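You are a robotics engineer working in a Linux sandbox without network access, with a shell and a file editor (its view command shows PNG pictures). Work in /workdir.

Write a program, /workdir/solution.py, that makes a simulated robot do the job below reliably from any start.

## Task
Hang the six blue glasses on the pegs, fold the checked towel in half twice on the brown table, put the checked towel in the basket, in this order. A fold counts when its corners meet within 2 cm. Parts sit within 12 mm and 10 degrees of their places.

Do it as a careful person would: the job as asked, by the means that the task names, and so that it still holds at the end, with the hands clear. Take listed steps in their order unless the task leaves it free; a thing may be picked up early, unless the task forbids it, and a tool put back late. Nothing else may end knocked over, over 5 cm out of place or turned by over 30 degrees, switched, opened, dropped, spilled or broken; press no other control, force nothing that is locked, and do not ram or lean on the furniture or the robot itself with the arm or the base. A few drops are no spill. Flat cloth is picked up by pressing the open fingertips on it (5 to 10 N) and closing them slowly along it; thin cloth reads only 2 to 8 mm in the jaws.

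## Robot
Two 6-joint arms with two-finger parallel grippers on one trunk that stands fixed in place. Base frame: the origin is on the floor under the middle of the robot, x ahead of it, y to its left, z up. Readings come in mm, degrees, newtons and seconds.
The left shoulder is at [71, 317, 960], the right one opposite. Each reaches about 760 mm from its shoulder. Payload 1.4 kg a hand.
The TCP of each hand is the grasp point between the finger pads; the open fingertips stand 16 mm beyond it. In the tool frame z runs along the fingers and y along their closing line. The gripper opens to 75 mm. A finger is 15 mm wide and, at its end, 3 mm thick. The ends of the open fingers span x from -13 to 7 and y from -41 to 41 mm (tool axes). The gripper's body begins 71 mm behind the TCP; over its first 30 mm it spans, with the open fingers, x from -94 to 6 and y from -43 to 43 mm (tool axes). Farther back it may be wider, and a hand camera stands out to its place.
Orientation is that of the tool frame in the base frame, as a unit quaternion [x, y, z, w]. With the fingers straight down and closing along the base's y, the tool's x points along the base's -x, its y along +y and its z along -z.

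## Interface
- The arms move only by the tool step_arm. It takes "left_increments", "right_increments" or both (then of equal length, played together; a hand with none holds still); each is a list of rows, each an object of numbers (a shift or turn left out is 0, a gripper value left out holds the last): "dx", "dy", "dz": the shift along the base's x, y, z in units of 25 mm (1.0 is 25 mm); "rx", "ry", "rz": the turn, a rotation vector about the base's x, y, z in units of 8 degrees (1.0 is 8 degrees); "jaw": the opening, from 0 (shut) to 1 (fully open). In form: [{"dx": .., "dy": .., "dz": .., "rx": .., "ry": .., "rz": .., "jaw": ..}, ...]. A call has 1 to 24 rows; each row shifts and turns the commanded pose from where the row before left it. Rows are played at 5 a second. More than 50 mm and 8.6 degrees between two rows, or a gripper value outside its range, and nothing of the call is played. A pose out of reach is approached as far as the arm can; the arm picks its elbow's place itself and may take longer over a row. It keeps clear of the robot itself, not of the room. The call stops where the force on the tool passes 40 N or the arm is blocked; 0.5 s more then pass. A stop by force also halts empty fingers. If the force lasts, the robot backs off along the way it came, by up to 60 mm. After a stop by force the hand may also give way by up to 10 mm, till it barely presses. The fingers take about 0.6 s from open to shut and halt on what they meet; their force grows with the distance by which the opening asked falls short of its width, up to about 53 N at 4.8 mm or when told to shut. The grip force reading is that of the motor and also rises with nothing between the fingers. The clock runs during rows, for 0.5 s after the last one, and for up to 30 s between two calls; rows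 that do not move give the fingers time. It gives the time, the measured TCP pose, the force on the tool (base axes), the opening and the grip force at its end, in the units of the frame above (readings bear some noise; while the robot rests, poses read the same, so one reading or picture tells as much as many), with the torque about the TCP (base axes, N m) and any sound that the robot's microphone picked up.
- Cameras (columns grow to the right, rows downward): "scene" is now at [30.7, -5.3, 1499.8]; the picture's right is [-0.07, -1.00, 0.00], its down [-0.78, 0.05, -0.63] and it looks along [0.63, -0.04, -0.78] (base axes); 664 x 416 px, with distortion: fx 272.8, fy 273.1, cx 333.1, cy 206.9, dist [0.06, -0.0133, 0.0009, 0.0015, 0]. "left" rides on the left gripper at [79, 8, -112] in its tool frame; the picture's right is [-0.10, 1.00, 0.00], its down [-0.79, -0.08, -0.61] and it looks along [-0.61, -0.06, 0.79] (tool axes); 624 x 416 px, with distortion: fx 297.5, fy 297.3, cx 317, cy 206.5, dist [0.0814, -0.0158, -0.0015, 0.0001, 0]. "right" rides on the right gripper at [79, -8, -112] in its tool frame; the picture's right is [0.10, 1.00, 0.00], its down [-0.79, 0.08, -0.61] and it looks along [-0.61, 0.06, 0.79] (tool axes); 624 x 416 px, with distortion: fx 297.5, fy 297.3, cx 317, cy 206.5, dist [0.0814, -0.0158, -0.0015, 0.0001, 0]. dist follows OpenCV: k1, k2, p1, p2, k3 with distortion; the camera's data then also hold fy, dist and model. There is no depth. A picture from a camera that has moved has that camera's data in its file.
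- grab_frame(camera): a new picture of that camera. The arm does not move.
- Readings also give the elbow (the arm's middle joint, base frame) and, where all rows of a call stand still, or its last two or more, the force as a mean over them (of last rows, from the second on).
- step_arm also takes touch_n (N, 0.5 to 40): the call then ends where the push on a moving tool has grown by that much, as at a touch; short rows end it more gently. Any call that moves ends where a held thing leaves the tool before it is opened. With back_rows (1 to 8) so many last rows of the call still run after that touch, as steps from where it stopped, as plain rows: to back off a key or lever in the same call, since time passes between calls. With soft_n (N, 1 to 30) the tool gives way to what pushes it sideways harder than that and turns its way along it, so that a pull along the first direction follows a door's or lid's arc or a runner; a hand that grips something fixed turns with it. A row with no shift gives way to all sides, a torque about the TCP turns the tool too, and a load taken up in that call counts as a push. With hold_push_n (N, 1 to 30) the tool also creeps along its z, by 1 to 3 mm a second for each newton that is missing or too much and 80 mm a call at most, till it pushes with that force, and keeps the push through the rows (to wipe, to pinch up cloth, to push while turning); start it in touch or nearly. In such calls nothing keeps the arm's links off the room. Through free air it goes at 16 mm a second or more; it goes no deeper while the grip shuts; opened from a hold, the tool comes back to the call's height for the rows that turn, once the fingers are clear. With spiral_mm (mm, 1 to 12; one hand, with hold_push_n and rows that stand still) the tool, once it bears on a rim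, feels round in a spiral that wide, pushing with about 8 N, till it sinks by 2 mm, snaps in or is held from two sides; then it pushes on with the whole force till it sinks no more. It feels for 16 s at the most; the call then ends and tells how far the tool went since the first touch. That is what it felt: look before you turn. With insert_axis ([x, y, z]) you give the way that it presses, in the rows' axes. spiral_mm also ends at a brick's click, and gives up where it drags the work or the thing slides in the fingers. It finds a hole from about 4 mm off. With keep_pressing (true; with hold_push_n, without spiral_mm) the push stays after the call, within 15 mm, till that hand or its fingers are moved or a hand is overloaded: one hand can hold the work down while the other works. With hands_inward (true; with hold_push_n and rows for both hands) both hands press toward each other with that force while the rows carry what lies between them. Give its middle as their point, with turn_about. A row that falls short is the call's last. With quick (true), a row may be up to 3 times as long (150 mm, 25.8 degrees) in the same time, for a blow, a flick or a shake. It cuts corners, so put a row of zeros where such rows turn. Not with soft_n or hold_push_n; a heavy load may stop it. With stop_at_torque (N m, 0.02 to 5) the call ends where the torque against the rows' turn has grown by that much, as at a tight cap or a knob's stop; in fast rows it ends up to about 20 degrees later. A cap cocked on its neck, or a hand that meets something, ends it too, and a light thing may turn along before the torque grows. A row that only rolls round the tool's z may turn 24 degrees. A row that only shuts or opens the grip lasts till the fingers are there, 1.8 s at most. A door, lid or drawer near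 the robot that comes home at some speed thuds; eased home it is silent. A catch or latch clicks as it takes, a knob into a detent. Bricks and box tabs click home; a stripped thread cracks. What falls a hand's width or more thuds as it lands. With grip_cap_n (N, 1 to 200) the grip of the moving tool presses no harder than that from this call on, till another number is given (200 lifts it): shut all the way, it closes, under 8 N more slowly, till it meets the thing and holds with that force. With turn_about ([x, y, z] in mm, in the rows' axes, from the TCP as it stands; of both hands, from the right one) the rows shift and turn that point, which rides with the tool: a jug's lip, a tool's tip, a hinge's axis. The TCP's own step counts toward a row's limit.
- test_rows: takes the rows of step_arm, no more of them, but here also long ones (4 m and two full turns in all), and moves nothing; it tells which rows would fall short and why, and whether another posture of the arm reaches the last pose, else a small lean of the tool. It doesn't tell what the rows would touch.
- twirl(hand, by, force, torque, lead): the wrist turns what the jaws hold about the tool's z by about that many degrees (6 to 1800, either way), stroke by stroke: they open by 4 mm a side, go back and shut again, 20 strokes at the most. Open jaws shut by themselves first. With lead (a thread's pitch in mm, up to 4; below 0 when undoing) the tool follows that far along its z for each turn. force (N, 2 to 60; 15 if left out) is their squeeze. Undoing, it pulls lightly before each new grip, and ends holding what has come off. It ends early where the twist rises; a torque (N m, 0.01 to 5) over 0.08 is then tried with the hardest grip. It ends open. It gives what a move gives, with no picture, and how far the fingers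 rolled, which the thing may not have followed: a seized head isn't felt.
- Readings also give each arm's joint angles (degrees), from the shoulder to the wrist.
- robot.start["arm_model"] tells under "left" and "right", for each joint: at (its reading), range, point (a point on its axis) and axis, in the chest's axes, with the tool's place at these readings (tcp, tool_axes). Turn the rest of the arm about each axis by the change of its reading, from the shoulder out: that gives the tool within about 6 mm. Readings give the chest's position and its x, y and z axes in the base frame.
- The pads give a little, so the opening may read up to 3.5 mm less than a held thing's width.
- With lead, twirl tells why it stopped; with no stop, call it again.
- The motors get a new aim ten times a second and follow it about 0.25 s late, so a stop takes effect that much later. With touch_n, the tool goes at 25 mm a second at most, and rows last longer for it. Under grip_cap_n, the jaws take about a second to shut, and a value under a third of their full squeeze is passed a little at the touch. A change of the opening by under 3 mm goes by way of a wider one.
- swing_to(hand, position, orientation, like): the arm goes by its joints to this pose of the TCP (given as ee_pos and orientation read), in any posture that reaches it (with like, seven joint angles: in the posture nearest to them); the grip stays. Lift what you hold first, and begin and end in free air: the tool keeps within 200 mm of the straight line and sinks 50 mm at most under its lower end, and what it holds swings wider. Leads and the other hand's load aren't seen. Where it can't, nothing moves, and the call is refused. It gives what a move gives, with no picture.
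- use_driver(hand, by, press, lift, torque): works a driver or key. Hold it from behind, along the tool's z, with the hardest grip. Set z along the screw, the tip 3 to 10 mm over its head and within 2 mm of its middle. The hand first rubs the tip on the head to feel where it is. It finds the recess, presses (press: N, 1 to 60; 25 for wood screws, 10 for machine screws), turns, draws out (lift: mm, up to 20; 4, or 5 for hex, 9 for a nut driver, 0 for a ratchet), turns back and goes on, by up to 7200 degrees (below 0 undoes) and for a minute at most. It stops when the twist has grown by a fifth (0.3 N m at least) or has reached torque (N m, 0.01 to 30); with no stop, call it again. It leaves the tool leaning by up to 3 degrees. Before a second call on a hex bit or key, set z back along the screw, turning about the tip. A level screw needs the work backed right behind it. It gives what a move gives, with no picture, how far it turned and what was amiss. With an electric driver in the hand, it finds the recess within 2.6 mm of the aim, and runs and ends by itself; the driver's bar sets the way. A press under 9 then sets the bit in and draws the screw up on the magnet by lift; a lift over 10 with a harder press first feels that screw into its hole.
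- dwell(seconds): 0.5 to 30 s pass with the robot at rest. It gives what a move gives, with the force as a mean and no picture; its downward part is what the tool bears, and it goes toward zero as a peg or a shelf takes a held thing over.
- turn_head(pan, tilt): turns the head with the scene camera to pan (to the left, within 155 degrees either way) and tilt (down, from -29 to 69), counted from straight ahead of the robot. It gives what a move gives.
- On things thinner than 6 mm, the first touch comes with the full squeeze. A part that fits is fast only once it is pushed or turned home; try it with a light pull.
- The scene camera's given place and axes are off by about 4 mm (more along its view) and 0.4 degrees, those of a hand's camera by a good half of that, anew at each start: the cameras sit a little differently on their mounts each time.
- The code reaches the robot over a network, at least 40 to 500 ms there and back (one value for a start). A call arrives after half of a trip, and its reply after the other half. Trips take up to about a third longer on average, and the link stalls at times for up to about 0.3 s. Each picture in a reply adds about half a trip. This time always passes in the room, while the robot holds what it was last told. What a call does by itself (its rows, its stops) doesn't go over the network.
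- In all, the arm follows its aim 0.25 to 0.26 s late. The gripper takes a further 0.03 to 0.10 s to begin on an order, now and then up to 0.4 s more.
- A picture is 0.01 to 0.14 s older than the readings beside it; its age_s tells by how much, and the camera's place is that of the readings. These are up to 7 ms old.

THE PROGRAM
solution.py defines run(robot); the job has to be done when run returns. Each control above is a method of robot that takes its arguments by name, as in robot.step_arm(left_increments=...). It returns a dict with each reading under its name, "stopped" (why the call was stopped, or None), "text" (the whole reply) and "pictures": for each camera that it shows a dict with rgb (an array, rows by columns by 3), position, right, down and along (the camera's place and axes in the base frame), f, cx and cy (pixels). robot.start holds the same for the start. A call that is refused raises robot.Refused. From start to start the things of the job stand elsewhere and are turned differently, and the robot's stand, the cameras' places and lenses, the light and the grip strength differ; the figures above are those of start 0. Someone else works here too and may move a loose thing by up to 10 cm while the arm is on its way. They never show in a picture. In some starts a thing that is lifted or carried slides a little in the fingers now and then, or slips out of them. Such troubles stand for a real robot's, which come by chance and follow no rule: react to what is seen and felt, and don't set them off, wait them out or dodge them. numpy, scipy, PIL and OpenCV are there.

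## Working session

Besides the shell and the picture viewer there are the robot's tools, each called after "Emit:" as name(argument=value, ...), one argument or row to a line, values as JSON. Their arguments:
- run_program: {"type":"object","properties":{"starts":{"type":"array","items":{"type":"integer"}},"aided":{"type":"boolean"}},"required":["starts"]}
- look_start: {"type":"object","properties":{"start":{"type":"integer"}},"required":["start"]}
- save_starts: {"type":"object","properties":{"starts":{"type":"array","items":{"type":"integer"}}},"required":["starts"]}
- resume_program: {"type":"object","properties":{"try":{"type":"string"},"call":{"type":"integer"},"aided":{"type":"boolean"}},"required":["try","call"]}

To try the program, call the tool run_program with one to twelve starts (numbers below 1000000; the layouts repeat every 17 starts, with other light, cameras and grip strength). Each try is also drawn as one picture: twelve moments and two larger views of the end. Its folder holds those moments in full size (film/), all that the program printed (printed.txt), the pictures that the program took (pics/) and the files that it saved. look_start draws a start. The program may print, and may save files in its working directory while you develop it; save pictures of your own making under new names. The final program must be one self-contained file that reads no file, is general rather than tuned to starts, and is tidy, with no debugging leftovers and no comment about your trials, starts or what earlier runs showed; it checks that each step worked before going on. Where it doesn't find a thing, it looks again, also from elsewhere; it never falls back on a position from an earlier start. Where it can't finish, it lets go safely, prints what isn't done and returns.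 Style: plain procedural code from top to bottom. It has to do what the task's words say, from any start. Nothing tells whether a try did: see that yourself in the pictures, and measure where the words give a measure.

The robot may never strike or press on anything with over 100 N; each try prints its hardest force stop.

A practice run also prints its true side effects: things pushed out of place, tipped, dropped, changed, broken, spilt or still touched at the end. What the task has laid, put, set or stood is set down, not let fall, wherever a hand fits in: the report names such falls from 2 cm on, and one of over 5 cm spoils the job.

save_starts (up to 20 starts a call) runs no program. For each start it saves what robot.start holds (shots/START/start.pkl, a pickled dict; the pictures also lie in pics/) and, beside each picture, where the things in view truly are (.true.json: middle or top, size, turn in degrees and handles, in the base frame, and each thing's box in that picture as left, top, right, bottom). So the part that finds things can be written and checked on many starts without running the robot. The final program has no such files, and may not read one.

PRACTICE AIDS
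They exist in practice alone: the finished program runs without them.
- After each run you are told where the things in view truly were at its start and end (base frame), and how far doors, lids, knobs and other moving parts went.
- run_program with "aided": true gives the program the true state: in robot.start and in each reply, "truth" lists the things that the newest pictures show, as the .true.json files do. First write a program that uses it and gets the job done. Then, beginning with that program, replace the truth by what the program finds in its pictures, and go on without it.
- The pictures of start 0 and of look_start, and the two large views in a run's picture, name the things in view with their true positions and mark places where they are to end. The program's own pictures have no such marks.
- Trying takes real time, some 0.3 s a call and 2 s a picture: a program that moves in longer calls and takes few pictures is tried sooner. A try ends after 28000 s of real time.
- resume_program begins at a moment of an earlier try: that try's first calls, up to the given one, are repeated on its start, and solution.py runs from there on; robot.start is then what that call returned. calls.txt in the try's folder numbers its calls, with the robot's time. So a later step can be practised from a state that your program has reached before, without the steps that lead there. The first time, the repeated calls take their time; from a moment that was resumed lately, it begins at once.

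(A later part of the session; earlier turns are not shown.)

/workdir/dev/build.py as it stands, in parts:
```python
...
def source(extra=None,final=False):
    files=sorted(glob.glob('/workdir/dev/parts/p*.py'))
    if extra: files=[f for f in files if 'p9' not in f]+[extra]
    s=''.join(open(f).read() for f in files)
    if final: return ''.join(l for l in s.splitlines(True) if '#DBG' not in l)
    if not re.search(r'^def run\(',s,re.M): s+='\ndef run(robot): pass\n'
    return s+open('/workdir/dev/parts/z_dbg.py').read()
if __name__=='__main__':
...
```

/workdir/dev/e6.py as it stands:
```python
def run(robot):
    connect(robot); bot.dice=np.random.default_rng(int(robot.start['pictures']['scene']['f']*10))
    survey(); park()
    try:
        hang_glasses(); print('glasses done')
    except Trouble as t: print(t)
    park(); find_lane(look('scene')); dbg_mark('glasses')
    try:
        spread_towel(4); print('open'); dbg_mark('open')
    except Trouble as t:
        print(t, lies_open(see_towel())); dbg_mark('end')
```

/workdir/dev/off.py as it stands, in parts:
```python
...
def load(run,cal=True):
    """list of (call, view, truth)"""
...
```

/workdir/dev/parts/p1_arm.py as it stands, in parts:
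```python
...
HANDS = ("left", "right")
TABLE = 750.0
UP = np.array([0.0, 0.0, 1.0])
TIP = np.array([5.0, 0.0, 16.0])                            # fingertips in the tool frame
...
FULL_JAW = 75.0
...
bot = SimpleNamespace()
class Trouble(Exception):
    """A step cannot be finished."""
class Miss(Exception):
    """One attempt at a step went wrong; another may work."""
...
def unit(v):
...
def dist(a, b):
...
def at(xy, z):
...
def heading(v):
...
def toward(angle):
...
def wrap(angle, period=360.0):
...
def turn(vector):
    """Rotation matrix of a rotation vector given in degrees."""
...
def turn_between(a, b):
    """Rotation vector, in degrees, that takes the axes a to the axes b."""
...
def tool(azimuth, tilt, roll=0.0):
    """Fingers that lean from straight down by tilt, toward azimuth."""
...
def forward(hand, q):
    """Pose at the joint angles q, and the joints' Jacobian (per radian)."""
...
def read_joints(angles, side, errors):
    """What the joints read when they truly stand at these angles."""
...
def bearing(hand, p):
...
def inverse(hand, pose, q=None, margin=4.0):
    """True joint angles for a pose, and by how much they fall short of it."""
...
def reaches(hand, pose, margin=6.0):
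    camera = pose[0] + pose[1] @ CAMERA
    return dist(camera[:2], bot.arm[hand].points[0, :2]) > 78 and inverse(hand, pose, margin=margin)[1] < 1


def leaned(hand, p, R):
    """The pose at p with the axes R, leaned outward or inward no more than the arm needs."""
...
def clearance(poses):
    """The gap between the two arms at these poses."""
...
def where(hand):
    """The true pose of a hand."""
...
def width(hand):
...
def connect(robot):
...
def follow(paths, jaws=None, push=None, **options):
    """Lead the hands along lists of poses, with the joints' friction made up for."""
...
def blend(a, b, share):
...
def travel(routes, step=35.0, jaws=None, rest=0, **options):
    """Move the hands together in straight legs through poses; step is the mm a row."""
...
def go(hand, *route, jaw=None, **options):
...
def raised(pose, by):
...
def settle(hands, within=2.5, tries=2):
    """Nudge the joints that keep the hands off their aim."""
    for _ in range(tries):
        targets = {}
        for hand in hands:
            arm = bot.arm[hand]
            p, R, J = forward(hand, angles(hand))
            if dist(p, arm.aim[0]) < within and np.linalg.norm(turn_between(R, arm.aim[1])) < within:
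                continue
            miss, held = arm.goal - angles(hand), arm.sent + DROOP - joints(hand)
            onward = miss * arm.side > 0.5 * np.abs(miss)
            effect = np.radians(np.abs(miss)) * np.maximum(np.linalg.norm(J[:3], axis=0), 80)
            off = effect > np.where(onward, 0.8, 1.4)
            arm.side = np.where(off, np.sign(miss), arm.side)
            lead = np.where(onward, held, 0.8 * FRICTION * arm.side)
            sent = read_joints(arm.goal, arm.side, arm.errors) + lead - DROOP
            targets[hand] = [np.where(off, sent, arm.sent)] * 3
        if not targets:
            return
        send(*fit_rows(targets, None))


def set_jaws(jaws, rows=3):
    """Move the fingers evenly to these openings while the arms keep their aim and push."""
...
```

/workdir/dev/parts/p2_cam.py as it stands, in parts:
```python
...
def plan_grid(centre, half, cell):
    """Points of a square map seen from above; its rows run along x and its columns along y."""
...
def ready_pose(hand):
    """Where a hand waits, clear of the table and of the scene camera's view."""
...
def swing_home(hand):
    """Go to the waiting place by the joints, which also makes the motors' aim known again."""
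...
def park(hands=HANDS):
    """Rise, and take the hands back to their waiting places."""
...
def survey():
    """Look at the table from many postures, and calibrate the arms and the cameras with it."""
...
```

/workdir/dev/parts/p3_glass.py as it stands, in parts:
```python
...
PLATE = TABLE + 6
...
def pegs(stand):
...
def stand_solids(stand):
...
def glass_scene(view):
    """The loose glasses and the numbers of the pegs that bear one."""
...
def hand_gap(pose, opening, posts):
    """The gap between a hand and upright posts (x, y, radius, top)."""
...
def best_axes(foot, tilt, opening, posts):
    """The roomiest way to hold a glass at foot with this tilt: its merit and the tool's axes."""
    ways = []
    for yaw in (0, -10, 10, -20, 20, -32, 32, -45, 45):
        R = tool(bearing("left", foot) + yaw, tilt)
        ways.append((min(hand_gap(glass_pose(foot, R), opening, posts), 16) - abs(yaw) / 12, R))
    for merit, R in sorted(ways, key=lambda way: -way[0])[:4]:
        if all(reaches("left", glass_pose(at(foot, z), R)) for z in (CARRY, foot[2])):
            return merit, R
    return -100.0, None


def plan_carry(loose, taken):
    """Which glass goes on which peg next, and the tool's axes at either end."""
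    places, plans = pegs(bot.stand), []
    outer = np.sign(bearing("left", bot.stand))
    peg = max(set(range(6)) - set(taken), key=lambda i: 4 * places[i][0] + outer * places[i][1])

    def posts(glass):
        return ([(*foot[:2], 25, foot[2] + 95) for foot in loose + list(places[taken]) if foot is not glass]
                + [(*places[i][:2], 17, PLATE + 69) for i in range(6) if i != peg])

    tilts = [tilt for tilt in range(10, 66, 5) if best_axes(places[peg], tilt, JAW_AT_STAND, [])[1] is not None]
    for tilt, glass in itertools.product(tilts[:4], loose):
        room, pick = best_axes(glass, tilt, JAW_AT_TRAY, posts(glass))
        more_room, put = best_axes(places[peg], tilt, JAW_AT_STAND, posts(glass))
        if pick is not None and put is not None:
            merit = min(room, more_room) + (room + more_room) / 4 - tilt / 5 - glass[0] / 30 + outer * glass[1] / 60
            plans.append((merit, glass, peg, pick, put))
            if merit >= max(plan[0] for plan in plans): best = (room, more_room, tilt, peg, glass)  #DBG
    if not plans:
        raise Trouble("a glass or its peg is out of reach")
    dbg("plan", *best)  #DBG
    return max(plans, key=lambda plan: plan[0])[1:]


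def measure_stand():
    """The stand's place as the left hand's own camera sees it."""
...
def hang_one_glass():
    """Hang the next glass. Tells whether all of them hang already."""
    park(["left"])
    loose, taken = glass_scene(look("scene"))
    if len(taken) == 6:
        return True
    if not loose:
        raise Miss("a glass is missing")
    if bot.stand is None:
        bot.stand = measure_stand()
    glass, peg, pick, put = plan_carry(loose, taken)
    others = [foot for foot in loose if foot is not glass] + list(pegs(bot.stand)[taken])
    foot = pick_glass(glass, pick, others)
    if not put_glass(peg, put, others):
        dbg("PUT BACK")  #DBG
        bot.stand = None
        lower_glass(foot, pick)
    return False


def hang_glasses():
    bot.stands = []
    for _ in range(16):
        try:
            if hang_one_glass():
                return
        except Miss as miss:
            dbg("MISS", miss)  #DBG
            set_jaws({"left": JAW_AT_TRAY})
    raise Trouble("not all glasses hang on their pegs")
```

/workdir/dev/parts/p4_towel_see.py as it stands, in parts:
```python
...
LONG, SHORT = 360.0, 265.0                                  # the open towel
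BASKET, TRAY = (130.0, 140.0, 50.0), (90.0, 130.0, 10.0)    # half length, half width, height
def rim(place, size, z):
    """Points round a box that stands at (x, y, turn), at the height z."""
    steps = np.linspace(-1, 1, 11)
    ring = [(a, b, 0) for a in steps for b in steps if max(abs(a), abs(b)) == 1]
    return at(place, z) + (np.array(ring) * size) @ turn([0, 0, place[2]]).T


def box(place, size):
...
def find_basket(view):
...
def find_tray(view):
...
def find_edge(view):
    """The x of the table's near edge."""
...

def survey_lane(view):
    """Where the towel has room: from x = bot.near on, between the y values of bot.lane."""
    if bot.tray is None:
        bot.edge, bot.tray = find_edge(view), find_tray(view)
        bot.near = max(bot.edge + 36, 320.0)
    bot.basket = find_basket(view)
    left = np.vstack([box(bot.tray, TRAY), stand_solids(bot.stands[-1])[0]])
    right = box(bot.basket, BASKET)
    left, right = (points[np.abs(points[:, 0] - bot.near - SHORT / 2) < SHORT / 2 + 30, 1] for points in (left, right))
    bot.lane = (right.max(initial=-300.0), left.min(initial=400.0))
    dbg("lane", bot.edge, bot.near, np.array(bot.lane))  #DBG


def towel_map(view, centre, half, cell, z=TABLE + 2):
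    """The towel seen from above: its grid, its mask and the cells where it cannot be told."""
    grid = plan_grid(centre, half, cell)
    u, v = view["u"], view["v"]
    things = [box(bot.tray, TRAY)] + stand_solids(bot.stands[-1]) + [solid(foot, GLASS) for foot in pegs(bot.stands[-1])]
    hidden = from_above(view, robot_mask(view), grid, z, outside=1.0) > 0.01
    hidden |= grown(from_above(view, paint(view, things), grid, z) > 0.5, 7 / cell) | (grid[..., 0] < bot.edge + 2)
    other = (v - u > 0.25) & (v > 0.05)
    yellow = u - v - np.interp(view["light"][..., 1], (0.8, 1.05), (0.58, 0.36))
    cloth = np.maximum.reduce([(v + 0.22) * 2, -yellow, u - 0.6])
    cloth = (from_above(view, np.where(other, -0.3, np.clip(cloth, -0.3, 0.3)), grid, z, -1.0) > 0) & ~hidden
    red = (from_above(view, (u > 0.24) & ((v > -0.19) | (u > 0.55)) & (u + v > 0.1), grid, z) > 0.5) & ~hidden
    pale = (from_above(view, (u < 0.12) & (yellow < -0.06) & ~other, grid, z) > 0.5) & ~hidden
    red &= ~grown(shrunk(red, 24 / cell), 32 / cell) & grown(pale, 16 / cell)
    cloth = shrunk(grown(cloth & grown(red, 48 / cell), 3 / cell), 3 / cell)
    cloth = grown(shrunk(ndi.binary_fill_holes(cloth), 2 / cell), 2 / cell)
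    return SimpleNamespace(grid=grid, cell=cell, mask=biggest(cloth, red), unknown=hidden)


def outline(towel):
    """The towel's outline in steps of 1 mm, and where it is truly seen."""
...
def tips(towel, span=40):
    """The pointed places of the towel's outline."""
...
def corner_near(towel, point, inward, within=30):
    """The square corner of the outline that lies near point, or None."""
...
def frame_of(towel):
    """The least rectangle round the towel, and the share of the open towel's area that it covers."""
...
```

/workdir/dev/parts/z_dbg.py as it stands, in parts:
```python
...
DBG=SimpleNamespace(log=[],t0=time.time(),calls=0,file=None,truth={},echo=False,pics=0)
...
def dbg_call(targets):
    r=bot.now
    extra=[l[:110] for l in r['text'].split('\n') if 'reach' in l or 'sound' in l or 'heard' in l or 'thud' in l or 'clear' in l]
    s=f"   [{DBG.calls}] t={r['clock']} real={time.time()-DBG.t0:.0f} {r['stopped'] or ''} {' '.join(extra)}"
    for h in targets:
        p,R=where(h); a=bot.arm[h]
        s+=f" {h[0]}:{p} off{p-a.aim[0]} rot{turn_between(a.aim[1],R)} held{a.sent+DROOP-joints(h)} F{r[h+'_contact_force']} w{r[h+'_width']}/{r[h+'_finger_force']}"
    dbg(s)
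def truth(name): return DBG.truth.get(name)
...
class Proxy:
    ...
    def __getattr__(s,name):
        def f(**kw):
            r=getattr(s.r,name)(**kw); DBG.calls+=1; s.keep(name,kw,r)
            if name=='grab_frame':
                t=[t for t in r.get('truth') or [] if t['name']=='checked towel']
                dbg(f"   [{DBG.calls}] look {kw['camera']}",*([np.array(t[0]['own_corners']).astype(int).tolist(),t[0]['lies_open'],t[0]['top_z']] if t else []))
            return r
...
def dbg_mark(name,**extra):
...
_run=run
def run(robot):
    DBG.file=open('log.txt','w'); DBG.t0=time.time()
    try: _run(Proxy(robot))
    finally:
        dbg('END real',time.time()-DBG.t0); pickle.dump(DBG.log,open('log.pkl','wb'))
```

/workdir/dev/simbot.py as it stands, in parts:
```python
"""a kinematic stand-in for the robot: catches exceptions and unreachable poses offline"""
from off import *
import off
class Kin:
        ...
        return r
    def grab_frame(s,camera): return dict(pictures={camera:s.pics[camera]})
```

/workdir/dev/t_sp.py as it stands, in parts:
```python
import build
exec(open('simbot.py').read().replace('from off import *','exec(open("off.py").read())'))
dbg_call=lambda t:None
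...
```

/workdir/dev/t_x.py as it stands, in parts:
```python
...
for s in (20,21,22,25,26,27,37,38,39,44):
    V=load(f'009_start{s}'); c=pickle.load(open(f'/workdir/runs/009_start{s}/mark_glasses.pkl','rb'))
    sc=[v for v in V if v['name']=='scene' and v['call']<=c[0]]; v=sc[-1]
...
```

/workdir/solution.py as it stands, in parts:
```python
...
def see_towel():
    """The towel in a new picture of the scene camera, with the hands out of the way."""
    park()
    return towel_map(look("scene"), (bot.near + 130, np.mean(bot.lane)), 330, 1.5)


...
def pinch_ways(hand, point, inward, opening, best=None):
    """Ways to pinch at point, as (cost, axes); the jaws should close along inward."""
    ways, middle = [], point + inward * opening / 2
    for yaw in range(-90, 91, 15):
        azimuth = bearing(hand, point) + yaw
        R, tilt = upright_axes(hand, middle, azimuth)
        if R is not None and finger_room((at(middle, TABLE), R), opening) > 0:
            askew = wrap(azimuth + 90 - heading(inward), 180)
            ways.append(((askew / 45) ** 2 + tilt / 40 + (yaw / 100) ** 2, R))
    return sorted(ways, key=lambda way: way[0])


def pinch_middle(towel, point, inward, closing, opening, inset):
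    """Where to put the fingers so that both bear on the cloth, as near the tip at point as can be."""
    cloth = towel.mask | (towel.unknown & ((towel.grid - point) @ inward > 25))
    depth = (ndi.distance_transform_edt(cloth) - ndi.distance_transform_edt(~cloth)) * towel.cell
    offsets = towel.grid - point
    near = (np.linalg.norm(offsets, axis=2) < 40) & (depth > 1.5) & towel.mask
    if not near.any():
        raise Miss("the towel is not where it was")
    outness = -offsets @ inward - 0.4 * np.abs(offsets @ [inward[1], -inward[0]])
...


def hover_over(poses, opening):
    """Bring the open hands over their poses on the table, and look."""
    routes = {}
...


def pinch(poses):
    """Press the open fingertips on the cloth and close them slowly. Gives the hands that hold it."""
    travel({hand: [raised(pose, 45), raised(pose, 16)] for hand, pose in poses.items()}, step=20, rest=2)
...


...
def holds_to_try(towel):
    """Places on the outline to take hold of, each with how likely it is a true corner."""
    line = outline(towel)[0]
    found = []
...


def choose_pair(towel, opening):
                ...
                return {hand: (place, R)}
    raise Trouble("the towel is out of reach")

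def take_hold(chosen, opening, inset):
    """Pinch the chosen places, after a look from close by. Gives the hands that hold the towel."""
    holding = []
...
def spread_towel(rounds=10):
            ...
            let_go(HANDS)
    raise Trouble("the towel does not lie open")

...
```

```bash
cd /workdir/dev; python3 - <<'E'
p='parts/p4_towel_see.py'; s=open(p).read()
a=s.index('def survey_lane'); b=s.index('def towel_map')
s=s[:a]+'''def choose_site(view):
    """The roomiest place for the open towel: the middle of its near hem, and its heading."""
    if bot.tray is None:
        bot.edge, bot.tray = find_edge(view), find_tray(view)
    bot.basket = find_basket(view)
    things = np.vstack([box(bot.tray, TRAY), stand_solids(bot.stands[-1])[0], box(bot.basket, BASKET)])[:, :2]
    sites = []
    for y, yaw in itertools.product(range(-150, 250, 5), range(-12, 13, 2)):
        hem = np.array([max(bot.edge + 36, 320) + LONG / 2 * abs(toward(yaw)[1]), y])
        local = (things - hem) @ np.c_[toward(yaw), toward(yaw + 90)]
        gap = (np.abs(local - (SHORT / 2, 0)) - (SHORT / 2, LONG / 2)).max(axis=1).min()
        sites.append((min(gap, 22) + min(gap, 50) / 5 - 0.7 * abs(yaw) - abs(y) / 20, hem, yaw, gap))
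    _, hem, yaw, gap = max(sites, key=lambda site: site[0])
    bot.site = SimpleNamespace(hem=hem, yaw=yaw, out=toward(yaw), left=toward(yaw + 90))
    dbg("site", bot.edge, hem, yaw, gap)  #DBG


def on_site(out, left=0.0):
    return bot.site.hem + bot.site.out * out + bot.site.left * left


'''+s[b:]
s=s.replace("steps = np.linspace(-1, 1, 11)","steps = np.linspace(-1, 1, 21)")
open(p,'w').write(s)

p='parts/p1_arm.py'; s=open(p).read()
s=s.replace("points[0, :2]) > 78 and","points[0, :2]) > 104 and")
open(p,'w').write(s)

p='parts/p3_glass.py'; s=open(p).read()
s=s.replace('''    if bot.stand is None:
        bot.stand = measure_stand()
''','''    if bot.stand is None:
        bot.stand = measure_stand()
    if bot.tray_seen is None:
        bot.tray_seen = np.mean(loose, axis=0)[:2]
''').replace("    bot.stands = []\n","    bot.stands, bot.tray, bot.tray_seen = [], None, None\n")
s=s.replace("range(10, 66, 5) if best_axes","range(5, 66, 5) if best_axes").replace("tilts[:4], loose","tilts[:5], loose").replace("- tilt / 5 -","- abs(tilt - 10) / 5 -")
s=s.replace("(0, -10, 10, -20, 20, -32, 32, -45, 45):","(0, -10, 10, -20, 20, -32, 32, -45, 45, -60, 60):").replace("key=lambda way: -way[0])[:4]:","key=lambda way: -way[0]):")
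open(p,'w').write(s)

p='parts/p2_cam.py'; s=open(p).read()
s=s.replace('''    for hand in hands:
        if bot.arm[hand].unsure:
            swing_home(hand)
''','''    for hand in 2 * list(hands):
        if bot.arm[hand].unsure:
            swing_home(hand)
''')
open(p,'w').write(s)

p='parts/z_dbg.py'; s=open(p).read()
s=s.replace("""    try: _run(Proxy(robot))
""","""    try: _run(Proxy(robot))
    except Exception as e:
        import traceback; dbg('CRASH',traceback.format_exc()); print('CRASH',repr(e)[:100])
""")
s=s.replace("extra=[l[:110]","extra=[l[:150]")
open(p,'w').write(s)
E
cat > parts/p5_towel_hold.py <<'E'


# ---------------------------------------------------------------- taking hold of the towel

PRESS = 7.0                                     # newtons on the fingertips while they pinch
FINGER_MIDDLE = np.array([-6.0, 0.0, 0.0])      # middle of the fingers' ends, from the fingertips


def see_towel():
    """The towel in a new picture of the scene camera, with the hands out of the way."""
    park()
    view = look("scene")
    choose_site(view)
    return towel_map(view, on_site(150), 345, 1.5)


def finger_room(pose, opening):
    """The gap between a hand and the hung glasses, the basket's wall or the table."""
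    posts = [(*foot[:2], 28, PLATE + 95) for foot in pegs(bot.stands[-1])]
    posts += [(x, y, 3, z) for x, y, z in rim(bot.basket, BASKET, TABLE + BASKET[2])]
    return hand_gap(pose, opening, posts)


def finger_pose(point, z, R):
    return at(point, z) - R @ FINGER_MIDDLE * (1, 1, 0), R


def can_pinch(hand, point, R, opening):
    pose = finger_pose(point, TABLE, R)
    return (reaches(hand, pose) and reaches(hand, (pose[0] - 90 * R[:, 2], R))
            and finger_room(pose, opening) > 0)


def pinch_ways(hand, point, inward, opening):
    """Ways to pinch at point, as (cost, axes); the jaws should close along inward."""
    ways, middle = [], point + inward * opening / 2
    for yaw in range(-90, 91, 15):
        azimuth = bearing(hand, point) + yaw
        for tilt in range(0, 46, 5):
            if can_pinch(hand, middle, tool(azimuth, tilt), opening):
                askew = wrap(azimuth + 90 - heading(inward), 180)
                ways.append(((askew / 45) ** 2 + tilt / 40 + (yaw / 100) ** 2, tool(azimuth, tilt)))
                break
    return sorted(ways, key=lambda way: way[0])


def level_axes(hand, point, closing, opening):
    """The most upright axes that pinch at point with the jaws closing along this line."""
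    nearest = bearing(hand, point) + wrap(heading(closing) - 90 - bearing(hand, point), 180)
    for tilt, azimuth in itertools.product(sorted(range(-30, 46, 5), key=abs), (nearest, nearest + 180)):
        if can_pinch(hand, point, tool(azimuth, tilt), opening):
            return tool(azimuth, tilt)
    raise Miss("there is no room to pinch the towel there")


def move_through(*stages, **options):
    travel({hand: [stage[hand] for stage in stages] for hand in stages[0]}, **options)


def lifted(poses, by):
    return {hand: raised(pose, by) for hand, pose in poses.items()}


def aims(hands):
    return {hand: bot.arm[hand].aim for hand in hands}


def hover_over(poses, opening, half=130):
    """Bring the open hands over their poses on the table, and look."""
    routes = {}
    for hand, (p, R) in poses.items():
        over = (p - 90 * R[:, 2], R)
        high = leaned(hand, at(over[0], 890), R) if bot.arm[hand].aim[0][2] > 880 else over
        routes[hand] = [high, over]
    travel(routes, step=44, jaws={hand: opening for hand in poses}, rest=2)
    return {hand: towel_map(look(hand), p[:2], half, 1.0) for hand, (p, R) in poses.items()}


def slide_jaws(shifts, opening, press, rows=8):
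    """Open or close the fingers while the hands shift along the table."""
    shares = np.r_[np.arange(1, rows + 1) / rows, 1]
    poses = aims(shifts)
    follow({hand: [(p + at(shifts[hand], 0) * share, R) for share in shares] for hand, (p, R) in poses.items()},
           jaws={hand: np.clip(width(hand) + (opening - width(hand)) * shares, 0, FULL_JAW) for hand in shifts},
           push={hand: -UP * press for hand in shifts})


def pinch(poses, shifts=None, press=PRESS):
    """Press the open fingertips on the cloth and close them slowly. Gives the hands that hold it."""
    move_through(lifted(poses, 45), lifted(poses, 16), step=20, rest=2)
    settle(poses, within=3.5, tries=1)
    move_through(poses, step=6)
    follow({hand: [pose] * 3 for hand, pose in poses.items()}, push={hand: -UP * press for hand in poses})
    for hand in poses: bot.spy and look(hand)  #DBG
    if shifts:
        slide_jaws(shifts, 0, press)
    else:
        set_jaws({hand: 0 for hand in poses}, rows=8)
    for hand in poses: bot.spy and look(hand)  #DBG
    follow({hand: [raised(pose, by) for by in (0, 0, 3, 8, 16, 24, 24)] for hand, pose in aims(poses).items()})
    dbg("PINCH", {hand: width(hand) for hand in poses})  #DBG
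    return [hand for hand in poses if holds(hand)]


def holds(hand):
    return 0.5 < width(hand) < 25


def withdraw(hands):
    """Take the open fingers up off the cloth."""
    move_through(lifted(aims(hands), 30), step=12)
    travel({hand: [leaned(hand, *raised(pose, 60))] for hand, pose in aims(hands).items()}, step=30)


def let_go(hands, opening=50):
    set_jaws({hand: opening for hand in hands}, rows=6)
    withdraw(hands)


def abreast(out, height, span, hands=HANDS):
    """Poses of the hands side by side, span apart, over the site."""
    return {hand: leaned(hand, at(on_site(out, span / 2 if hand == "left" else -span / 2), TABLE + height),
                         tool(bot.site.yaw, 0)) for hand in hands}


# ---------------------------------------------------------------- spreading the towel

RUN_UP = 75.0   # how far a towel is dragged while it is laid out, which rolls out tucked hems


def near_corners(towel):
    """The ends of the long hem toward the robot, if the towel lies open across the site."""
    frame = frame_of(towel)
    dbg("frame", frame.long, frame.short, "area", frame.area, "filled", frame.filled, heading(frame.across))  #DBG
    if frame.area < 0.88 or frame.long < LONG - 15 or frame.across[0] < 0.9:
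        return None
    corners = {hand: corner_near(towel, frame.middle + (side * frame.along * frame.long - frame.across * frame.short) / 2,
                                 frame.across - side * frame.along) for hand, side in zip(HANDS, (1, -1))}
    dbg("near corners", corners)  #DBG
    if all(corner is not None for corner in corners.values()) and abs(dist(*corners.values()) - LONG) < 13:
        return corners
    return None


def holds_to_try(towel):
    """Places on the outline to take hold of, each with how likely it is a true corner."""
    line, frame = outline(towel)[0], frame_of(towel)
    found = []
    for tip in tips(towel):
        square = np.exp(-((tip.angle - 90) / (30 if tip.angle < 90 else 16)) ** 2)
        found.append(SimpleNamespace(at=tip.at, inward=tip.inward, angle=tip.angle,
                                     corner=(0.25 + 0.75 * square) * np.exp(-(tip.blunt / 10) ** 2)))
    for angle in heading(frame.along) + np.array([45, 135, 225, 315, 0, 90, 180, 270]):
        point = line[(line @ toward(angle)).argmax()]
        if all(dist(point, hold.at) > 45 for hold in found):
            found.append(SimpleNamespace(at=point, inward=-toward(angle), angle=180.0, corner=0.0))
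    return found


def pair_merit(left, right, frame):
    """How well lifting by two places may open the towel; the ends of a long hem are best."""
    gap = left.at - right.at
    span, askew = np.linalg.norm(gap), abs(wrap(heading(gap) - 90))
    if span < 190 or askew > 115:
        return -10.0
    hem = max(np.exp(-((span - LONG + 10) / 30) ** 2), 0.6 * np.exp(-((span - SHORT + 8) / 22) ** 2))
    merit = (left.corner + right.corner + hem * (0.3 + left.corner * right.corner) + min(span, LONG) / 500
             - 0.9 * (span > LONG + 25) - 0.3 * (askew / 90) ** 2)
    if frame.area > 0.74 and frame.long > LONG - 45:
        merit += 3 * (abs(gap @ frame.along) > 0.72 * frame.long and abs(gap @ frame.across) < 0.33 * frame.short)
    return merit + 0.1 * bot.dice.normal()


def lift_stages(poses):
    """Stages that take both hands from the table to hang side by side, or None if they would meet."""
    a, b = (poses[hand][0] for hand in HANDS)
    span, angle = max(dist(a, b) - 10, 175), heading(a - b)
    start, end = (a + b) / 2, at(on_site(20), TABLE + LONG + 15)
    for rises in ((0.12, 0.35, 0.6, 0.8, 1), (0.1, 0.14, 0.25, 0.55, 1)):
        stages = []
        for share, rise in zip((0, 0.25, 0.5, 0.75, 1), rises):
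            middle = start + (end - start) * (share, share, rise)
            half = at(toward(angle + wrap(bot.site.yaw + 90 - angle) * share), 0) * span / 2
            stages.append({hand: leaned(hand, middle + side * half, blend(poses[hand], (end, tool(bot.site.yaw, 0)), share)[1])
                           for hand, side in zip(HANDS, (1, -1))})
        if all(clearance(stage) > 13 and all(reaches(hand, pose) and finger_room(pose, 0) > 3
                                             for hand, pose in stage.items()) for stage in stages):
            return stages
    return None


def choose_pair(towel, opening):
    """Two places to lift the towel by, with the tool's axes for each hand; none if no pair will do."""
    places, frame, ways = holds_to_try(towel), frame_of(towel), {}
    pairs = sorted(((pair_merit(places[a], places[b], frame), a, b)
                    for a, b in itertools.permutations(range(len(places)), 2)), reverse=True)
    dbg("places", [(p.at.round().tolist(), round(p.angle), round(float(p.corner), 2)) for p in places])  #DBG
    for merit, a, b in pairs[:14]:
        for hand, i in zip(HANDS, (a, b)):
            if (hand, i) not in ways:
                ways[hand, i] = pinch_ways(hand, places[i].at, places[i].inward, opening)[:4]
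        for (_, Ra), (_, Rb) in sorted(itertools.product(ways["left", a], ways["right", b]),
                                       key=lambda two: two[0][0] + two[1][0])[:6 * (merit > -5)]:
            chosen = {"left": (places[a], Ra), "right": (places[b], Rb)}
            poses = {hand: finger_pose(place.at + place.inward * 22, TABLE, R) for hand, (place, R) in chosen.items()}
            over = {hand: (p - 90 * R[:, 2], R) for hand, (p, R) in poses.items()}
            if min(clearance(poses), clearance(over)) > 18 and lift_stages(poses):
                dbg("pair", merit, [pair[0] for pair in pairs].index(merit))  #DBG
                return chosen
    return {}


def choose_one(towel, opening):
    """One place to lift the towel by, with a hand and its axes."""
    for place in sorted(holds_to_try(towel), key=lambda place: 0.5 * bot.dice.normal() - place.corner):
        for hand in HANDS if place.at[1] > 0 else HANDS[::-1]:
            for _, R in pinch_ways(hand, place.at, place.inward, opening):
                return {hand: (place, R)}
    raise Trouble("the towel is out of reach")


def pinch_middle(towel, point, inward, closing, opening, inset):
    """Where to put the fingers so that they bear on the cloth as near the tip at point as can be."""
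    cloth = towel.mask | (towel.unknown & ((towel.grid - point) @ inward > 25))
    depth = (ndi.distance_transform_edt(cloth) - ndi.distance_transform_edt(~cloth)) * towel.cell
    offsets = towel.grid - point
    near = (np.linalg.norm(offsets, axis=2) < 40) & (depth > 1.5) & towel.mask
    if not near.any():
        raise Miss("the towel is not where it was")
    outness = -offsets @ inward - 0.4 * np.abs(offsets @ [inward[1], -inward[0]])
    tip = towel.grid[near][outness[near].argmax()]
    middles = plan_grid(tip, 70, 2.0).reshape(-1, 2)
    cost = np.linalg.norm(middles - tip - inward * 10, axis=1)
    for side in (-1, 1):
        fingers = middles + side * closing * (opening / 2 + 2)
        cells = (fingers - towel.grid[0, 0]) / towel.cell
        cost += 3 * np.maximum(inset - ndi.map_coordinates(depth, cells.T, order=1, mode="nearest"), 0)
        cost += 3 * np.maximum(bot.edge + 18 - fingers[:, 0], 0)
    dbg("tip", tip, "moved", tip - point, "middle", middles[cost.argmin()] - tip, "cost", cost.min())  #DBG
    return middles[cost.argmin()], tip


def take_hold(chosen, opening, inset):
    """Pinch the chosen places, after a look from close by. Gives the hands that hold the towel."""
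    holding = []
    for attempt in range(2):
        poses = {hand: finger_pose(place.at + place.inward * 22, TABLE, R)
                 for hand, (place, R) in chosen.items() if hand not in holding}
        for hand, towel in hover_over(poses, opening).items():
            place, R = chosen[hand]
            middle, place.at = pinch_middle(towel, place.at, place.inward, unit(R[:2, 1]), opening, inset)
            poses[hand] = finger_pose(middle, TABLE, R)
            dbg("TRY", hand, "opening", opening, "inset", inset, "askew", wrap(heading(R[:, 1]) - heading(place.inward), 180), "tilt", np.degrees(np.arccos(-R[2, 2])), "angle", place.angle)  #DBG
        holding += pinch(poses)
        if len(holding) == len(chosen):
            break
        opening, inset = opening + 15, inset + 6
        set_jaws({hand: opening for hand in chosen if hand not in holding})
    return holding


def stretch(span):
    """Part the hands till the towel between them is taut. Gives their span."""
    while span < 440 and all(holds(hand) for hand in HANDS):
        reached = dist(where("left")[0], where("right")[0])
        dbg("stretch", span, reached)  #DBG
        if reached < span - 12:
            return reached - 8
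        span += 35
        move_through(abreast(20, LONG + 15, span), step=10, rest=2)
    return SHORT


def lay_out(span, hands=HANDS):
    """Lay the hanging towel out over the site, away from the robot, and let it go."""
    length = SHORT if span > SHORT - 15 else LONG
    far = min(length - 18, 665 - bot.site.hem[0])
    run_up = RUN_UP if span else 0
    move_through(abreast(-run_up, length + 15, span, hands), step=25)
    span = min(span, LONG - 45)
    move_through(abreast((far - run_up) / 2, length / 2 + 10, span, hands), abreast(far - 70, 65, span, hands),
                 abreast(far, 12, span, hands), step=22, rest=1)
    let_go(hands)


def lay_out_by_one(hand):
    other = HANDS[hand == "left"]
    set_jaws({other: 50})
    park([other])
    p, R = bot.arm[hand].aim
    go(hand, leaned(hand, at(p, max(p[2], 900)), R), abreast(20, LONG + 60, 0)[hand], step=28)
    lay_out(0, [hand])


def recover():
    """After a miss: lay down what a hand still holds, and clear the table."""
    for hand in HANDS:
        try:
            if holds(hand) and where(hand)[0][2] > TABLE + 60:
                lay_out_by_one(hand)
        except Miss:
            pass
    try:
        set_jaws({hand: 50 for hand in HANDS}, rows=5)
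        withdraw([hand for hand in HANDS if where(hand)[0][2] < 860] or HANDS)
    except Miss:
        pass
    park()


def spread_once(towel, by_one):
    opening, inset = 42, -3
    chosen = (not by_one and choose_pair(towel, opening)) or choose_one(towel, opening)
    holding = take_hold(chosen, opening, inset)
    stages = len(holding) == 2 and lift_stages(aims(HANDS))
    if stages:
        move_through(*stages, step=28, rest=2)
        span = stretch(dist(*(pose[0] for pose in stages[-1].values())))
        bot.spy and look("scene")  #DBG
        lay_out(span)
    elif holding:
        lay_out_by_one(holding[0])
    else:
        recover()


def spread_towel(rounds=14):
    """Lift the towel and lay it out till it lies open. Gives the ends of its near hem."""
    areas = []
    for _ in range(rounds):
        try:
            towel = see_towel()
            corners = near_corners(towel)
            if corners:
                return corners
            areas.append(frame_of(towel).area)
            stuck = len(areas) > 2 and max(areas[-3:]) < min(0.74, areas[-3] + 0.05)
            areas = [] if stuck else areas
            spread_once(towel, stuck)
        except Miss as miss:
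            dbg("MISS", miss)  #DBG
            recover()
    raise Trouble("the towel does not lie open")
E
cat > e7.py <<'E'

# ---- fold experiments
def pick(*options): return options[bot.dice.integers(len(options))]
def score(label):
    t=truth('checked towel')
    if t:
        c=np.array(t['own_corners']); d=lambda i,j:(c[i]-c[j]).astype(int).tolist()
        dbg('SCORE',label,'03',d(0,3),'12',d(1,2),'01',d(0,1),'32',d(3,2),'max',max(dist(a,b) for a in c for b in c),'open',t['lies_open'],'top',t['top_z'])
def hem_axes(corners):
    along=unit(corners['left']-corners['right']); return along,np.array([along[1],-along[0]])
SIDES=dict(zip(HANDS,(1,-1)))
DEPTH=9.0
def fold_corners(corners):
    opening,inset=pick((45,4),(38,-3)); press=pick(0,4)
    dbg('VARIANT fold1 corners',opening,inset,'press',press)
    def spots(corners,inside):
        along,out=hem_axes(corners)
        return {h:corners[h]-SIDES[h]*along*inside+out*DEPTH for h in HANDS}
    along,out=hem_axes(corners); middle=inset+1.5+opening/2
    axes={h:level_axes(h,p,along,opening) for h,p in spots(corners,middle).items()}
    seen=hover_over({h:finger_pose(p,TABLE,axes[h]) for h,p in spots(corners,middle).items()},opening)
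    close={h:corner_near(seen[h],corners[h],out-SIDES[h]*along) for h in HANDS}
    dbg('close',close,corners)
    corners={h:corners[h] if close[h] is None else close[h] for h in HANDS}
    along,out=hem_axes(corners)
    if len(pinch({h:finger_pose(p,TABLE,axes[h]) for h,p in spots(corners,middle).items()},{h:-SIDES[h]*along*opening/2 for h in HANDS}))<2: raise Miss('pinch')
    span=dist(*corners.values())-2*middle-opening-3
    move_through(abreast(40,140,span),abreast(10,SHORT+25,span),abreast(-RUN_UP,SHORT+15,span),step=25)
    move_through(abreast(60,180,span),abreast(205,110,span),step=20,rest=2)
    towel=towel_map(look('scene'),on_site(50),260,1.5); look('left')
    below={h:corner_near(towel,on_site(5,SIDES[h]*LONG/2),bot.site.out-SIDES[h]*bot.site.left,60) for h in HANDS}
    dbg('below',below,'expected',on_site(5,180),on_site(5,-180))
    if any(c is None for c in below.values()):
        t=np.array(truth('checked towel')['own_corners']); t=t[np.argsort(t[:,2])[:2],:2]; t=t[np.argsort(-t[:,1])]; below=dict(zip(HANDS,t)); dbg('USING TRUTH')
    along,out=hem_axes(below); centre=(below['left']+below['right'])/2
    def over(ahead,height):
        return {h:leaned(h,*finger_pose(centre+SIDES[h]*along*(span+3)/2+out*(DEPTH+ahead),TABLE+height,tool(heading(out),0))) for h in HANDS}
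    move_through(over(130,118),over(65,78),over(25,40),step=16,rest=2)
    look('left'); look('right')
    move_through(over(0,14),step=8,rest=2); settle(HANDS,within=3.5,tries=1)
    move_through(over(0,2 if press else 6),step=6,rest=1); look('left'); look('right')
    slide_jaws({h:SIDES[h]*along*opening/2 for h in HANDS},opening,press)
    look('left'); look('right'); withdraw(HANDS); look('left'); look('right')
def fold_middles(corners):
    opening=pick(45,58); dbg('VARIANT fold1 middles',opening)
    along,out=hem_axes(corners)
    spots={h:corners[h]+out*SHORT/2-SIDES[h]*along*(DEPTH+3) for h in HANDS}
    axes={h:level_axes(h,spots[h],out,opening) for h in HANDS}
    seen=hover_over({h:finger_pose(spots[h],TABLE,axes[h]) for h in HANDS},opening,200)
    for h in HANDS:
        a=corner_near(seen[h],corners[h],out-SIDES[h]*along); b=corner_near(seen[h],corners[h]+out*SHORT,-out-SIDES[h]*along)
        dbg('close',h,a,b,corners[h],None if a is None or b is None else dist(a,b))
        if a is not None: spots[h]+=a-corners[h]
    if len(pinch({h:finger_pose(spots[h],TABLE,axes[h]) for h in HANDS}))<2: raise Miss('pinch')
    span=dist(*spots.values())-4
    def over(ahead,height):
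        return {h:leaned(h,at(on_site(ahead,SIDES[h]*span/2),TABLE+height),turn([0,0,bot.site.yaw-heading(out)])@axes[h]) for h in HANDS}
    move_through(lifted(aims(HANDS),60),over(60,150),over(-RUN_UP,140),step=20,rest=1); look('scene')
    move_through(over(0,90),over(70,35),over(112,10),step=14,rest=2); look('left'); look('right')
    let_go(HANDS,36); look('left'); look('right')
def stack_corners(towel):
    f=frame_of(towel); dbg('strip',f.long,f.short,f.filled,heading(f.across))
    out={}
    for h in HANDS:
        g=f.middle+(SIDES[h]*f.along*f.long-f.across*f.short)/2; c=corner_near(towel,g,f.across-SIDES[h]*f.along,25)
        out[h]=g if c is None else c; dbg('stack',h,g,c)
    return out
def tilt_of(R): return np.degrees(np.arccos(min(1,-R[2,2])))
def best_hand(points,closing,opening):
    ways=[]
    for h in HANDS:
        try: axes=[level_axes(h,p,closing,opening) for p in points]; ways.append((max(map(tilt_of,axes)),h,axes))
        except Miss: pass
    if not ways: raise Miss('no hand')
    return min(ways,key=lambda w:w[0])[1:]
def fold_end(ends):
    depth=pick(32,58); opening=40; dbg('VARIANT fold2 end depth',depth)
    along,out=hem_axes(ends); middle=opening/2-2
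    h,(R0,R1)=best_hand([ends['left']-along*middle+out*depth,ends['right']+along*(middle+5)+out*depth],along,opening)
    seen=hover_over({h:finger_pose(ends['left']-along*middle+out*depth,TABLE,R0)},opening)[h]
    c=corner_near(seen,ends['left'],out-along); dbg('close',c,ends['left']); c=ends['left'] if c is None else c
    if not pinch({h:finger_pose(c-along*middle+out*depth,TABLE,R0)},{h:-along*opening/2}): raise Miss('pinch')
    a=bot.arm[h].aim[0][:2]; b=ends['right']+along*(middle+opening/2)+out*depth
    def over(share,height): return leaned(h,*finger_pose(a+(b-a)*share,TABLE+height,blend((a,R0),(a,R1),share)[1]))
    go(h,over(.15,70),over(.35,125),over(.5,140),step=16,rest=2)
    c=corner_near(towel_map(look('scene'),ends['right'],120,1.5),ends['right'],out+along,45); look(h); dbg('target',c,ends['right'])
    if c is not None: b=b+c-ends['right']
    go(h,over(.7,120),over(.9,70),over(1,35),step=16,rest=1); look(h)
    go(h,over(1,10),step=8,rest=2); look(h)
    slide_jaws({h:-along*28},56,0); look(h); withdraw([h]); look(h)
def fold_centre(ends,across):
    along,out=hem_axes(ends); hem=(ends['left']+ends['right'])/2
    opening,depth,closing,press=(70,33,out,7) if across else (58,pick(12,40),along,10)
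    dbg('VARIANT fold2 centre','across' if across else 'along',depth)
    spot=hem+out*depth
    h,(R,_,R1)=best_hand([spot,spot+along*110,spot-along*105],closing,opening)
    seen=hover_over({h:finger_pose(spot,TABLE,R)},opening,240)[h]
    c=[corner_near(seen,ends[k],out-SIDES[k]*along) for k in HANDS]; dbg('close',c,ends)
    if all(x is not None for x in c): spot+=(c[0]+c[1])/2-hem
    if not pinch({h:finger_pose(spot,TABLE,R)},{h:out*opening/2} if across else None,press): raise Miss('pinch')
    p=bot.arm[h].aim[0][:2]+out*15
    def over(left,height,R=R1): return leaned(h,at(p+along*left,TABLE+height),R)
    go(h,over(0,110,R),over(30,200,R),over(140,195,R),step=20,rest=1); look('scene')
    go(h,over(40,130),over(-50,50),over(-110,12),step=14,rest=2); look(h)
    if across: slide_jaws({h:-out*opening/2},opening,0); withdraw([h])
    else: let_go([h],40)
    look(h)
def into_basket(towel,spine):
    """spine: +1 if the thick fold is on the left"""
    f=frame_of(towel); h='right'; how=pick('spine','corners') if spine<0 else 'corners'; dbg('VARIANT basket',how,f.long,f.short,f.filled)
    along,out=(f.along,f.across) if abs(f.along[1])>0.7 else (f.across*np.sign(f.across[1]),f.along*np.sign(f.along[0]))
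    half=np.abs((f.corners-f.middle)@np.c_[along,out]).max(0)
    if how=='spine': point,inward,opening=f.middle+spine*along*half[0]-out*8,-spine*along,56
    else: point,inward,opening=f.middle-spine*along*half[0]-out*half[1],unit(out+spine*along),56
    ways=pinch_ways(h,point,inward,opening)
    if not ways: raise Miss('no way')
    R=level_axes(h,point+inward*22,inward,opening) if how=='spine' else ways[0][1]
    seen=hover_over({h:finger_pose(point+inward*22,TABLE,R)},opening)[h]
    middle,tip=pinch_middle(seen,point,inward,unit(R[:2,1]),opening,-7)
    if how=='spine': middle=point+inward*((tip-point)@inward+opening/2-7)
    if not pinch({h:finger_pose(middle,TABLE,R)}): raise Miss('pinch')
    length=165 if how=='spine' else 195
    yaw=-90+wrap(bot.basket[2],90); way=toward(yaw); R1=tool(yaw+90,0)
    end=bot.basket[:2]+way*(72 if how=='spine' else 85)
    def over(back,height): return leaned(h,at(end-way*back,TABLE+height),R1)
    p=bot.arm[h].aim[0]
    go(h,leaned(h,at(p[:2]+inward*50,TABLE+120),R),leaned(h,at(p[:2]+inward*70,TABLE+length+40),R),over(260,length+45),step=20,rest=1); look('scene')
    go(h,over(170,length+5),over(80,90),over(0,18),step=14,rest=2); look(h)
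    let_go([h],30); look(h)
def probe():
    out=[]
    for y,z in ((300,870),(300,960),(300,1050),(220,900),(220,1030),(120,1030)):
        a=bot.arm['left']; P=[forward('left',a.sent)[:2]]+[(np.array([x,y,z],float),tool(0,0)) for x in range(290,195,-10)]
        rows=[dict(zip(("dx","dy","dz","rx","ry","rz"),np.r_[(p1-R1@TIP-p0+R0@TIP)/25,turn_between(R0,R1)/8].tolist())) for (p0,R0),(p1,R1) in zip(P,P[1:])]
        try: dbg('PROBE',y,z,bot.robot.test_rows(left_increments=rows)['text'][:500].replace('\n',' '))
        except Exception as e: dbg('PROBE',repr(e)[:200])
def run(robot):
    connect(robot); bot.spy=False; bot.dice=np.random.default_rng(int(robot.start['pictures']['scene']['f']*10))
    survey(); park(); probe()
    try: hang_glasses(); print('glasses done')
    except Trouble as t: print(t)
    dbg_mark('glasses')
    for trial in range(2):
        try:
            bot.spy=False; corners=spread_towel(8); score('open'); dbg_mark(f'open{trial}'); bot.spy=True
            pick(fold_corners,fold_middles)(corners)
            towel=see_towel(); score('fold1'); ends=stack_corners(towel)
            how=pick('end','end','along','along','across')
            fold_end(ends) if how=='end' else fold_centre(ends,how=='across')
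            towel=see_towel(); score('fold2')
            into_basket(towel,1 if how=='end' else -1); see_towel(); score('basket'); return
        except Miss as m: dbg('MISS',m); recover()
        except Trouble as t: print(t); return
E
cat > t_e7.py <<'E'
import build,sys
_src=build.source; build.source=lambda *a,**k:_src('e7.py')
exec(open('simbot.py').read().replace('from off import *','exec(open("off.py").read())'))
dbg_call=lambda t:None
real_map=towel_map
def poly_map(poly,centre,half,cell):
    g=plan_grid(centre,half,cell); m=np.zeros(g.shape[:2],np.uint8); cv2.fillPoly(m,[(((np.array(poly)-g[0,0])/cell)[:,::-1]).round().astype(np.int32)],1)
    return SimpleNamespace(grid=g,cell=cell,mask=m>0,unknown=np.zeros(m.shape,bool))
def rect(a0,a1,b0,b1): return [on_site(a0,b0),on_site(a1,b0),on_site(a1,b1),on_site(a0,b1)]
_dbg=dbg
def dbg(*a):
    if a[0] in('SHORT','site','pair','VARIANT') or str(a[0]).startswith('VAR'): print(*[np.round(x,1) if isinstance(x,float) else x for x in a])
for s in map(int,sys.argv[1:]):
    V=load(f'009_start{s}'); c=pickle.load(open(f'/workdir/runs/009_start{s}/mark_glasses.pkl','rb'))
    sc=[v for v in V if v['name']=='scene' and v['call']<=c[0]]; v=sc[-1]
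    bot.stands=[]; loose,_=glass_scene(sc[1]); bot.tray_seen=np.mean(loose,0)[:2]; bot.stands=c[1]['stands']; bot.tray=None; print('==',s); choose_site(v)
    bot.dice=np.random.default_rng(1); bot.spy=False; bot.robot=Kin({}); _look=look; look=lambda c:v
    def home():
        for h in HANDS:
            a=bot.arm[h]; a.goal=inverse(h,ready_pose(h))[0]; a.sent=read_joints(a.goal,0,a.errors); a.aim=ready_pose(h); a.unsure=False
    def attempt(name,poly,f):
        global towel_map
        towel_map=real_map if poly is None else (lambda view,c,h,cell,z=0:poly_map(poly,c,h,cell))
        home(); t=time.time(); t1=bot.robot.t
        try: f(towel_map(v,on_site(150),345,1.5)); park(); print(' ',name,'cpu %.1f robot %.0f'%(time.time()-t,bot.robot.t-t1))
        except Miss as m: print(' ',name,'MISS',m)
    attempt('crumple',None,lambda t:spread_once(t,False))
    attempt('one',None,lambda t:spread_once(t,True))
    attempt('lengthwise',rect(-10,345,-132,132),lambda t:spread_once(t,False))
    attempt('corners',rect(0,265,-180,180),lambda t:fold_corners(near_corners(t)))
    attempt('middles',rect(0,265,-180,180),lambda t:fold_middles(near_corners(t)))
    attempt('end',rect(0,130,-180,180),lambda t:fold_end(stack_corners(t)))
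    attempt('along',rect(0,130,-180,180),lambda t:fold_centre(stack_corners(t),False))
    attempt('across',rect(0,130,-180,180),lambda t:fold_centre(stack_corners(t),True))
    attempt('b1',rect(0,130,-180,0),lambda t:into_basket(t,1))
    attempt('b2',rect(15,145,-125,50),lambda t:into_basket(t,-1))
    look=_look; towel_map=real_map
E
python3 t_e7.py 21 25 26 27 2>&1 | cut -c1-170 | awk '/^SHORT/{n++; if(n>2)next} !/^SHORT/{n=0} {print}'
```

```text
== 21
site 260.0 [326.3 -50. ] -2 25.0
pair 1.1 0
  crumple cpu 0.9 robot 41
  one cpu 0.4 robot 35
pair 3.3 8
  lengthwise cpu 2.8 robot 40
VARIANT fold1 corners 38 -3 press 0
  corners MISS there is no room to pinch the towel there
VARIANT fold1 middles 58
  middles cpu 0.3 robot 31
VARIANT fold2 end depth 32
  end cpu 0.2 robot 30
VARIANT fold2 centre along 12
  along cpu 0.2 robot 30
VARIANT fold2 centre across 33
  across cpu 0.2 robot 33
VARIANT basket corners 180.1 131.9 1.0
  b1 cpu 0.3 robot 30
VARIANT basket corners 175.6 132.0 1.0
  b2 cpu 0.2 robot 30
== 25
site 212.0 [320. 130.] 0 48.1
pair 1.2 0
  crumple cpu 1.0 robot 43
  one cpu 0.4 robot 32
pair 3.2 4
  lengthwise cpu 2.6 robot 45
VARIANT fold1 corners 45 4 press 0
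  corners cpu 0.4 robot 36
VARIANT fold1 middles 58
  middles cpu 0.3 robot 31
VARIANT fold2 end depth 32
  end cpu 0.2 robot 27
VARIANT fold2 centre along 40
  along cpu 0.2 robot 29
VARIANT fold2 centre across 33
  across cpu 0.3 robot 33
VARIANT basket corners 180.0 130.5 1.0
  b1 cpu 0.2 robot 30
VARIANT basket spine 174.0 130.5 1.0
  b2 cpu 0.2 robot 30
== 26
site 191.0 [332.6  65. ] -4 6.1
pair 1.3 0
  crumple cpu 1.0 robot 41
  one cpu 0.4 robot 32
pair 6.7 0
  lengthwise cpu 1.0 robot 38
VARIANT fold1 corners 45 4 press 0
  corners MISS there is no room to pinch the towel there
VARIANT fold1 middles 45
  middles cpu 0.3 robot 31
VARIANT fold2 end depth 32
  end MISS no hand
VARIANT fold2 centre along 12
  along cpu 0.2 robot 30
VARIANT fold2 centre across 33
  across cpu 0.3 robot 33
VARIANT basket corners 181.9 132.1 1.0
  b1 cpu 0.4 robot 29
VARIANT basket corners 177.3 132.1 1.0
  b2 cpu 0.2 robot 30
== 27
site 311.0 [365.8  15. ] 6 11.4
pair 1.0 0
  crumple cpu 1.2 robot 41
  one cpu 0.5 robot 32
pair 3.2 4
SHORT right [709.3 -62.6 795. ] 7.2 [20.4 80.  24.  28.7 91.4  1.4]
SHORT right [709.3 -62.6 780.5] 6.6 [20.4 81.6 24.  27.4 91.4  1.4]
  lengthwise cpu 2.8 robot 42
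VARIANT fold1 corners 45 4 press 4
  corners cpu 0.4 robot 34
VARIANT fold1 middles 45
  middles cpu 0.3 robot 31
VARIANT fold2 end depth 58
SHORT left [ 435.8 -148.8  790. ] 5.6 [ 54.2  75.9  24.   62.  115.6  55.9]
  end cpu 0.3 robot 28
VARIANT fold2 centre along 12
  along cpu 0.2 robot 31
VARIANT fold2 centre across 33
  across cpu 0.3 robot 33
VARIANT basket corners 182.7 131.0 1.0
  b1 cpu 0.2 robot 30
VARIANT basket spine 176.4 131.1 1.0
  b2 cpu 0.2 robot 29
```

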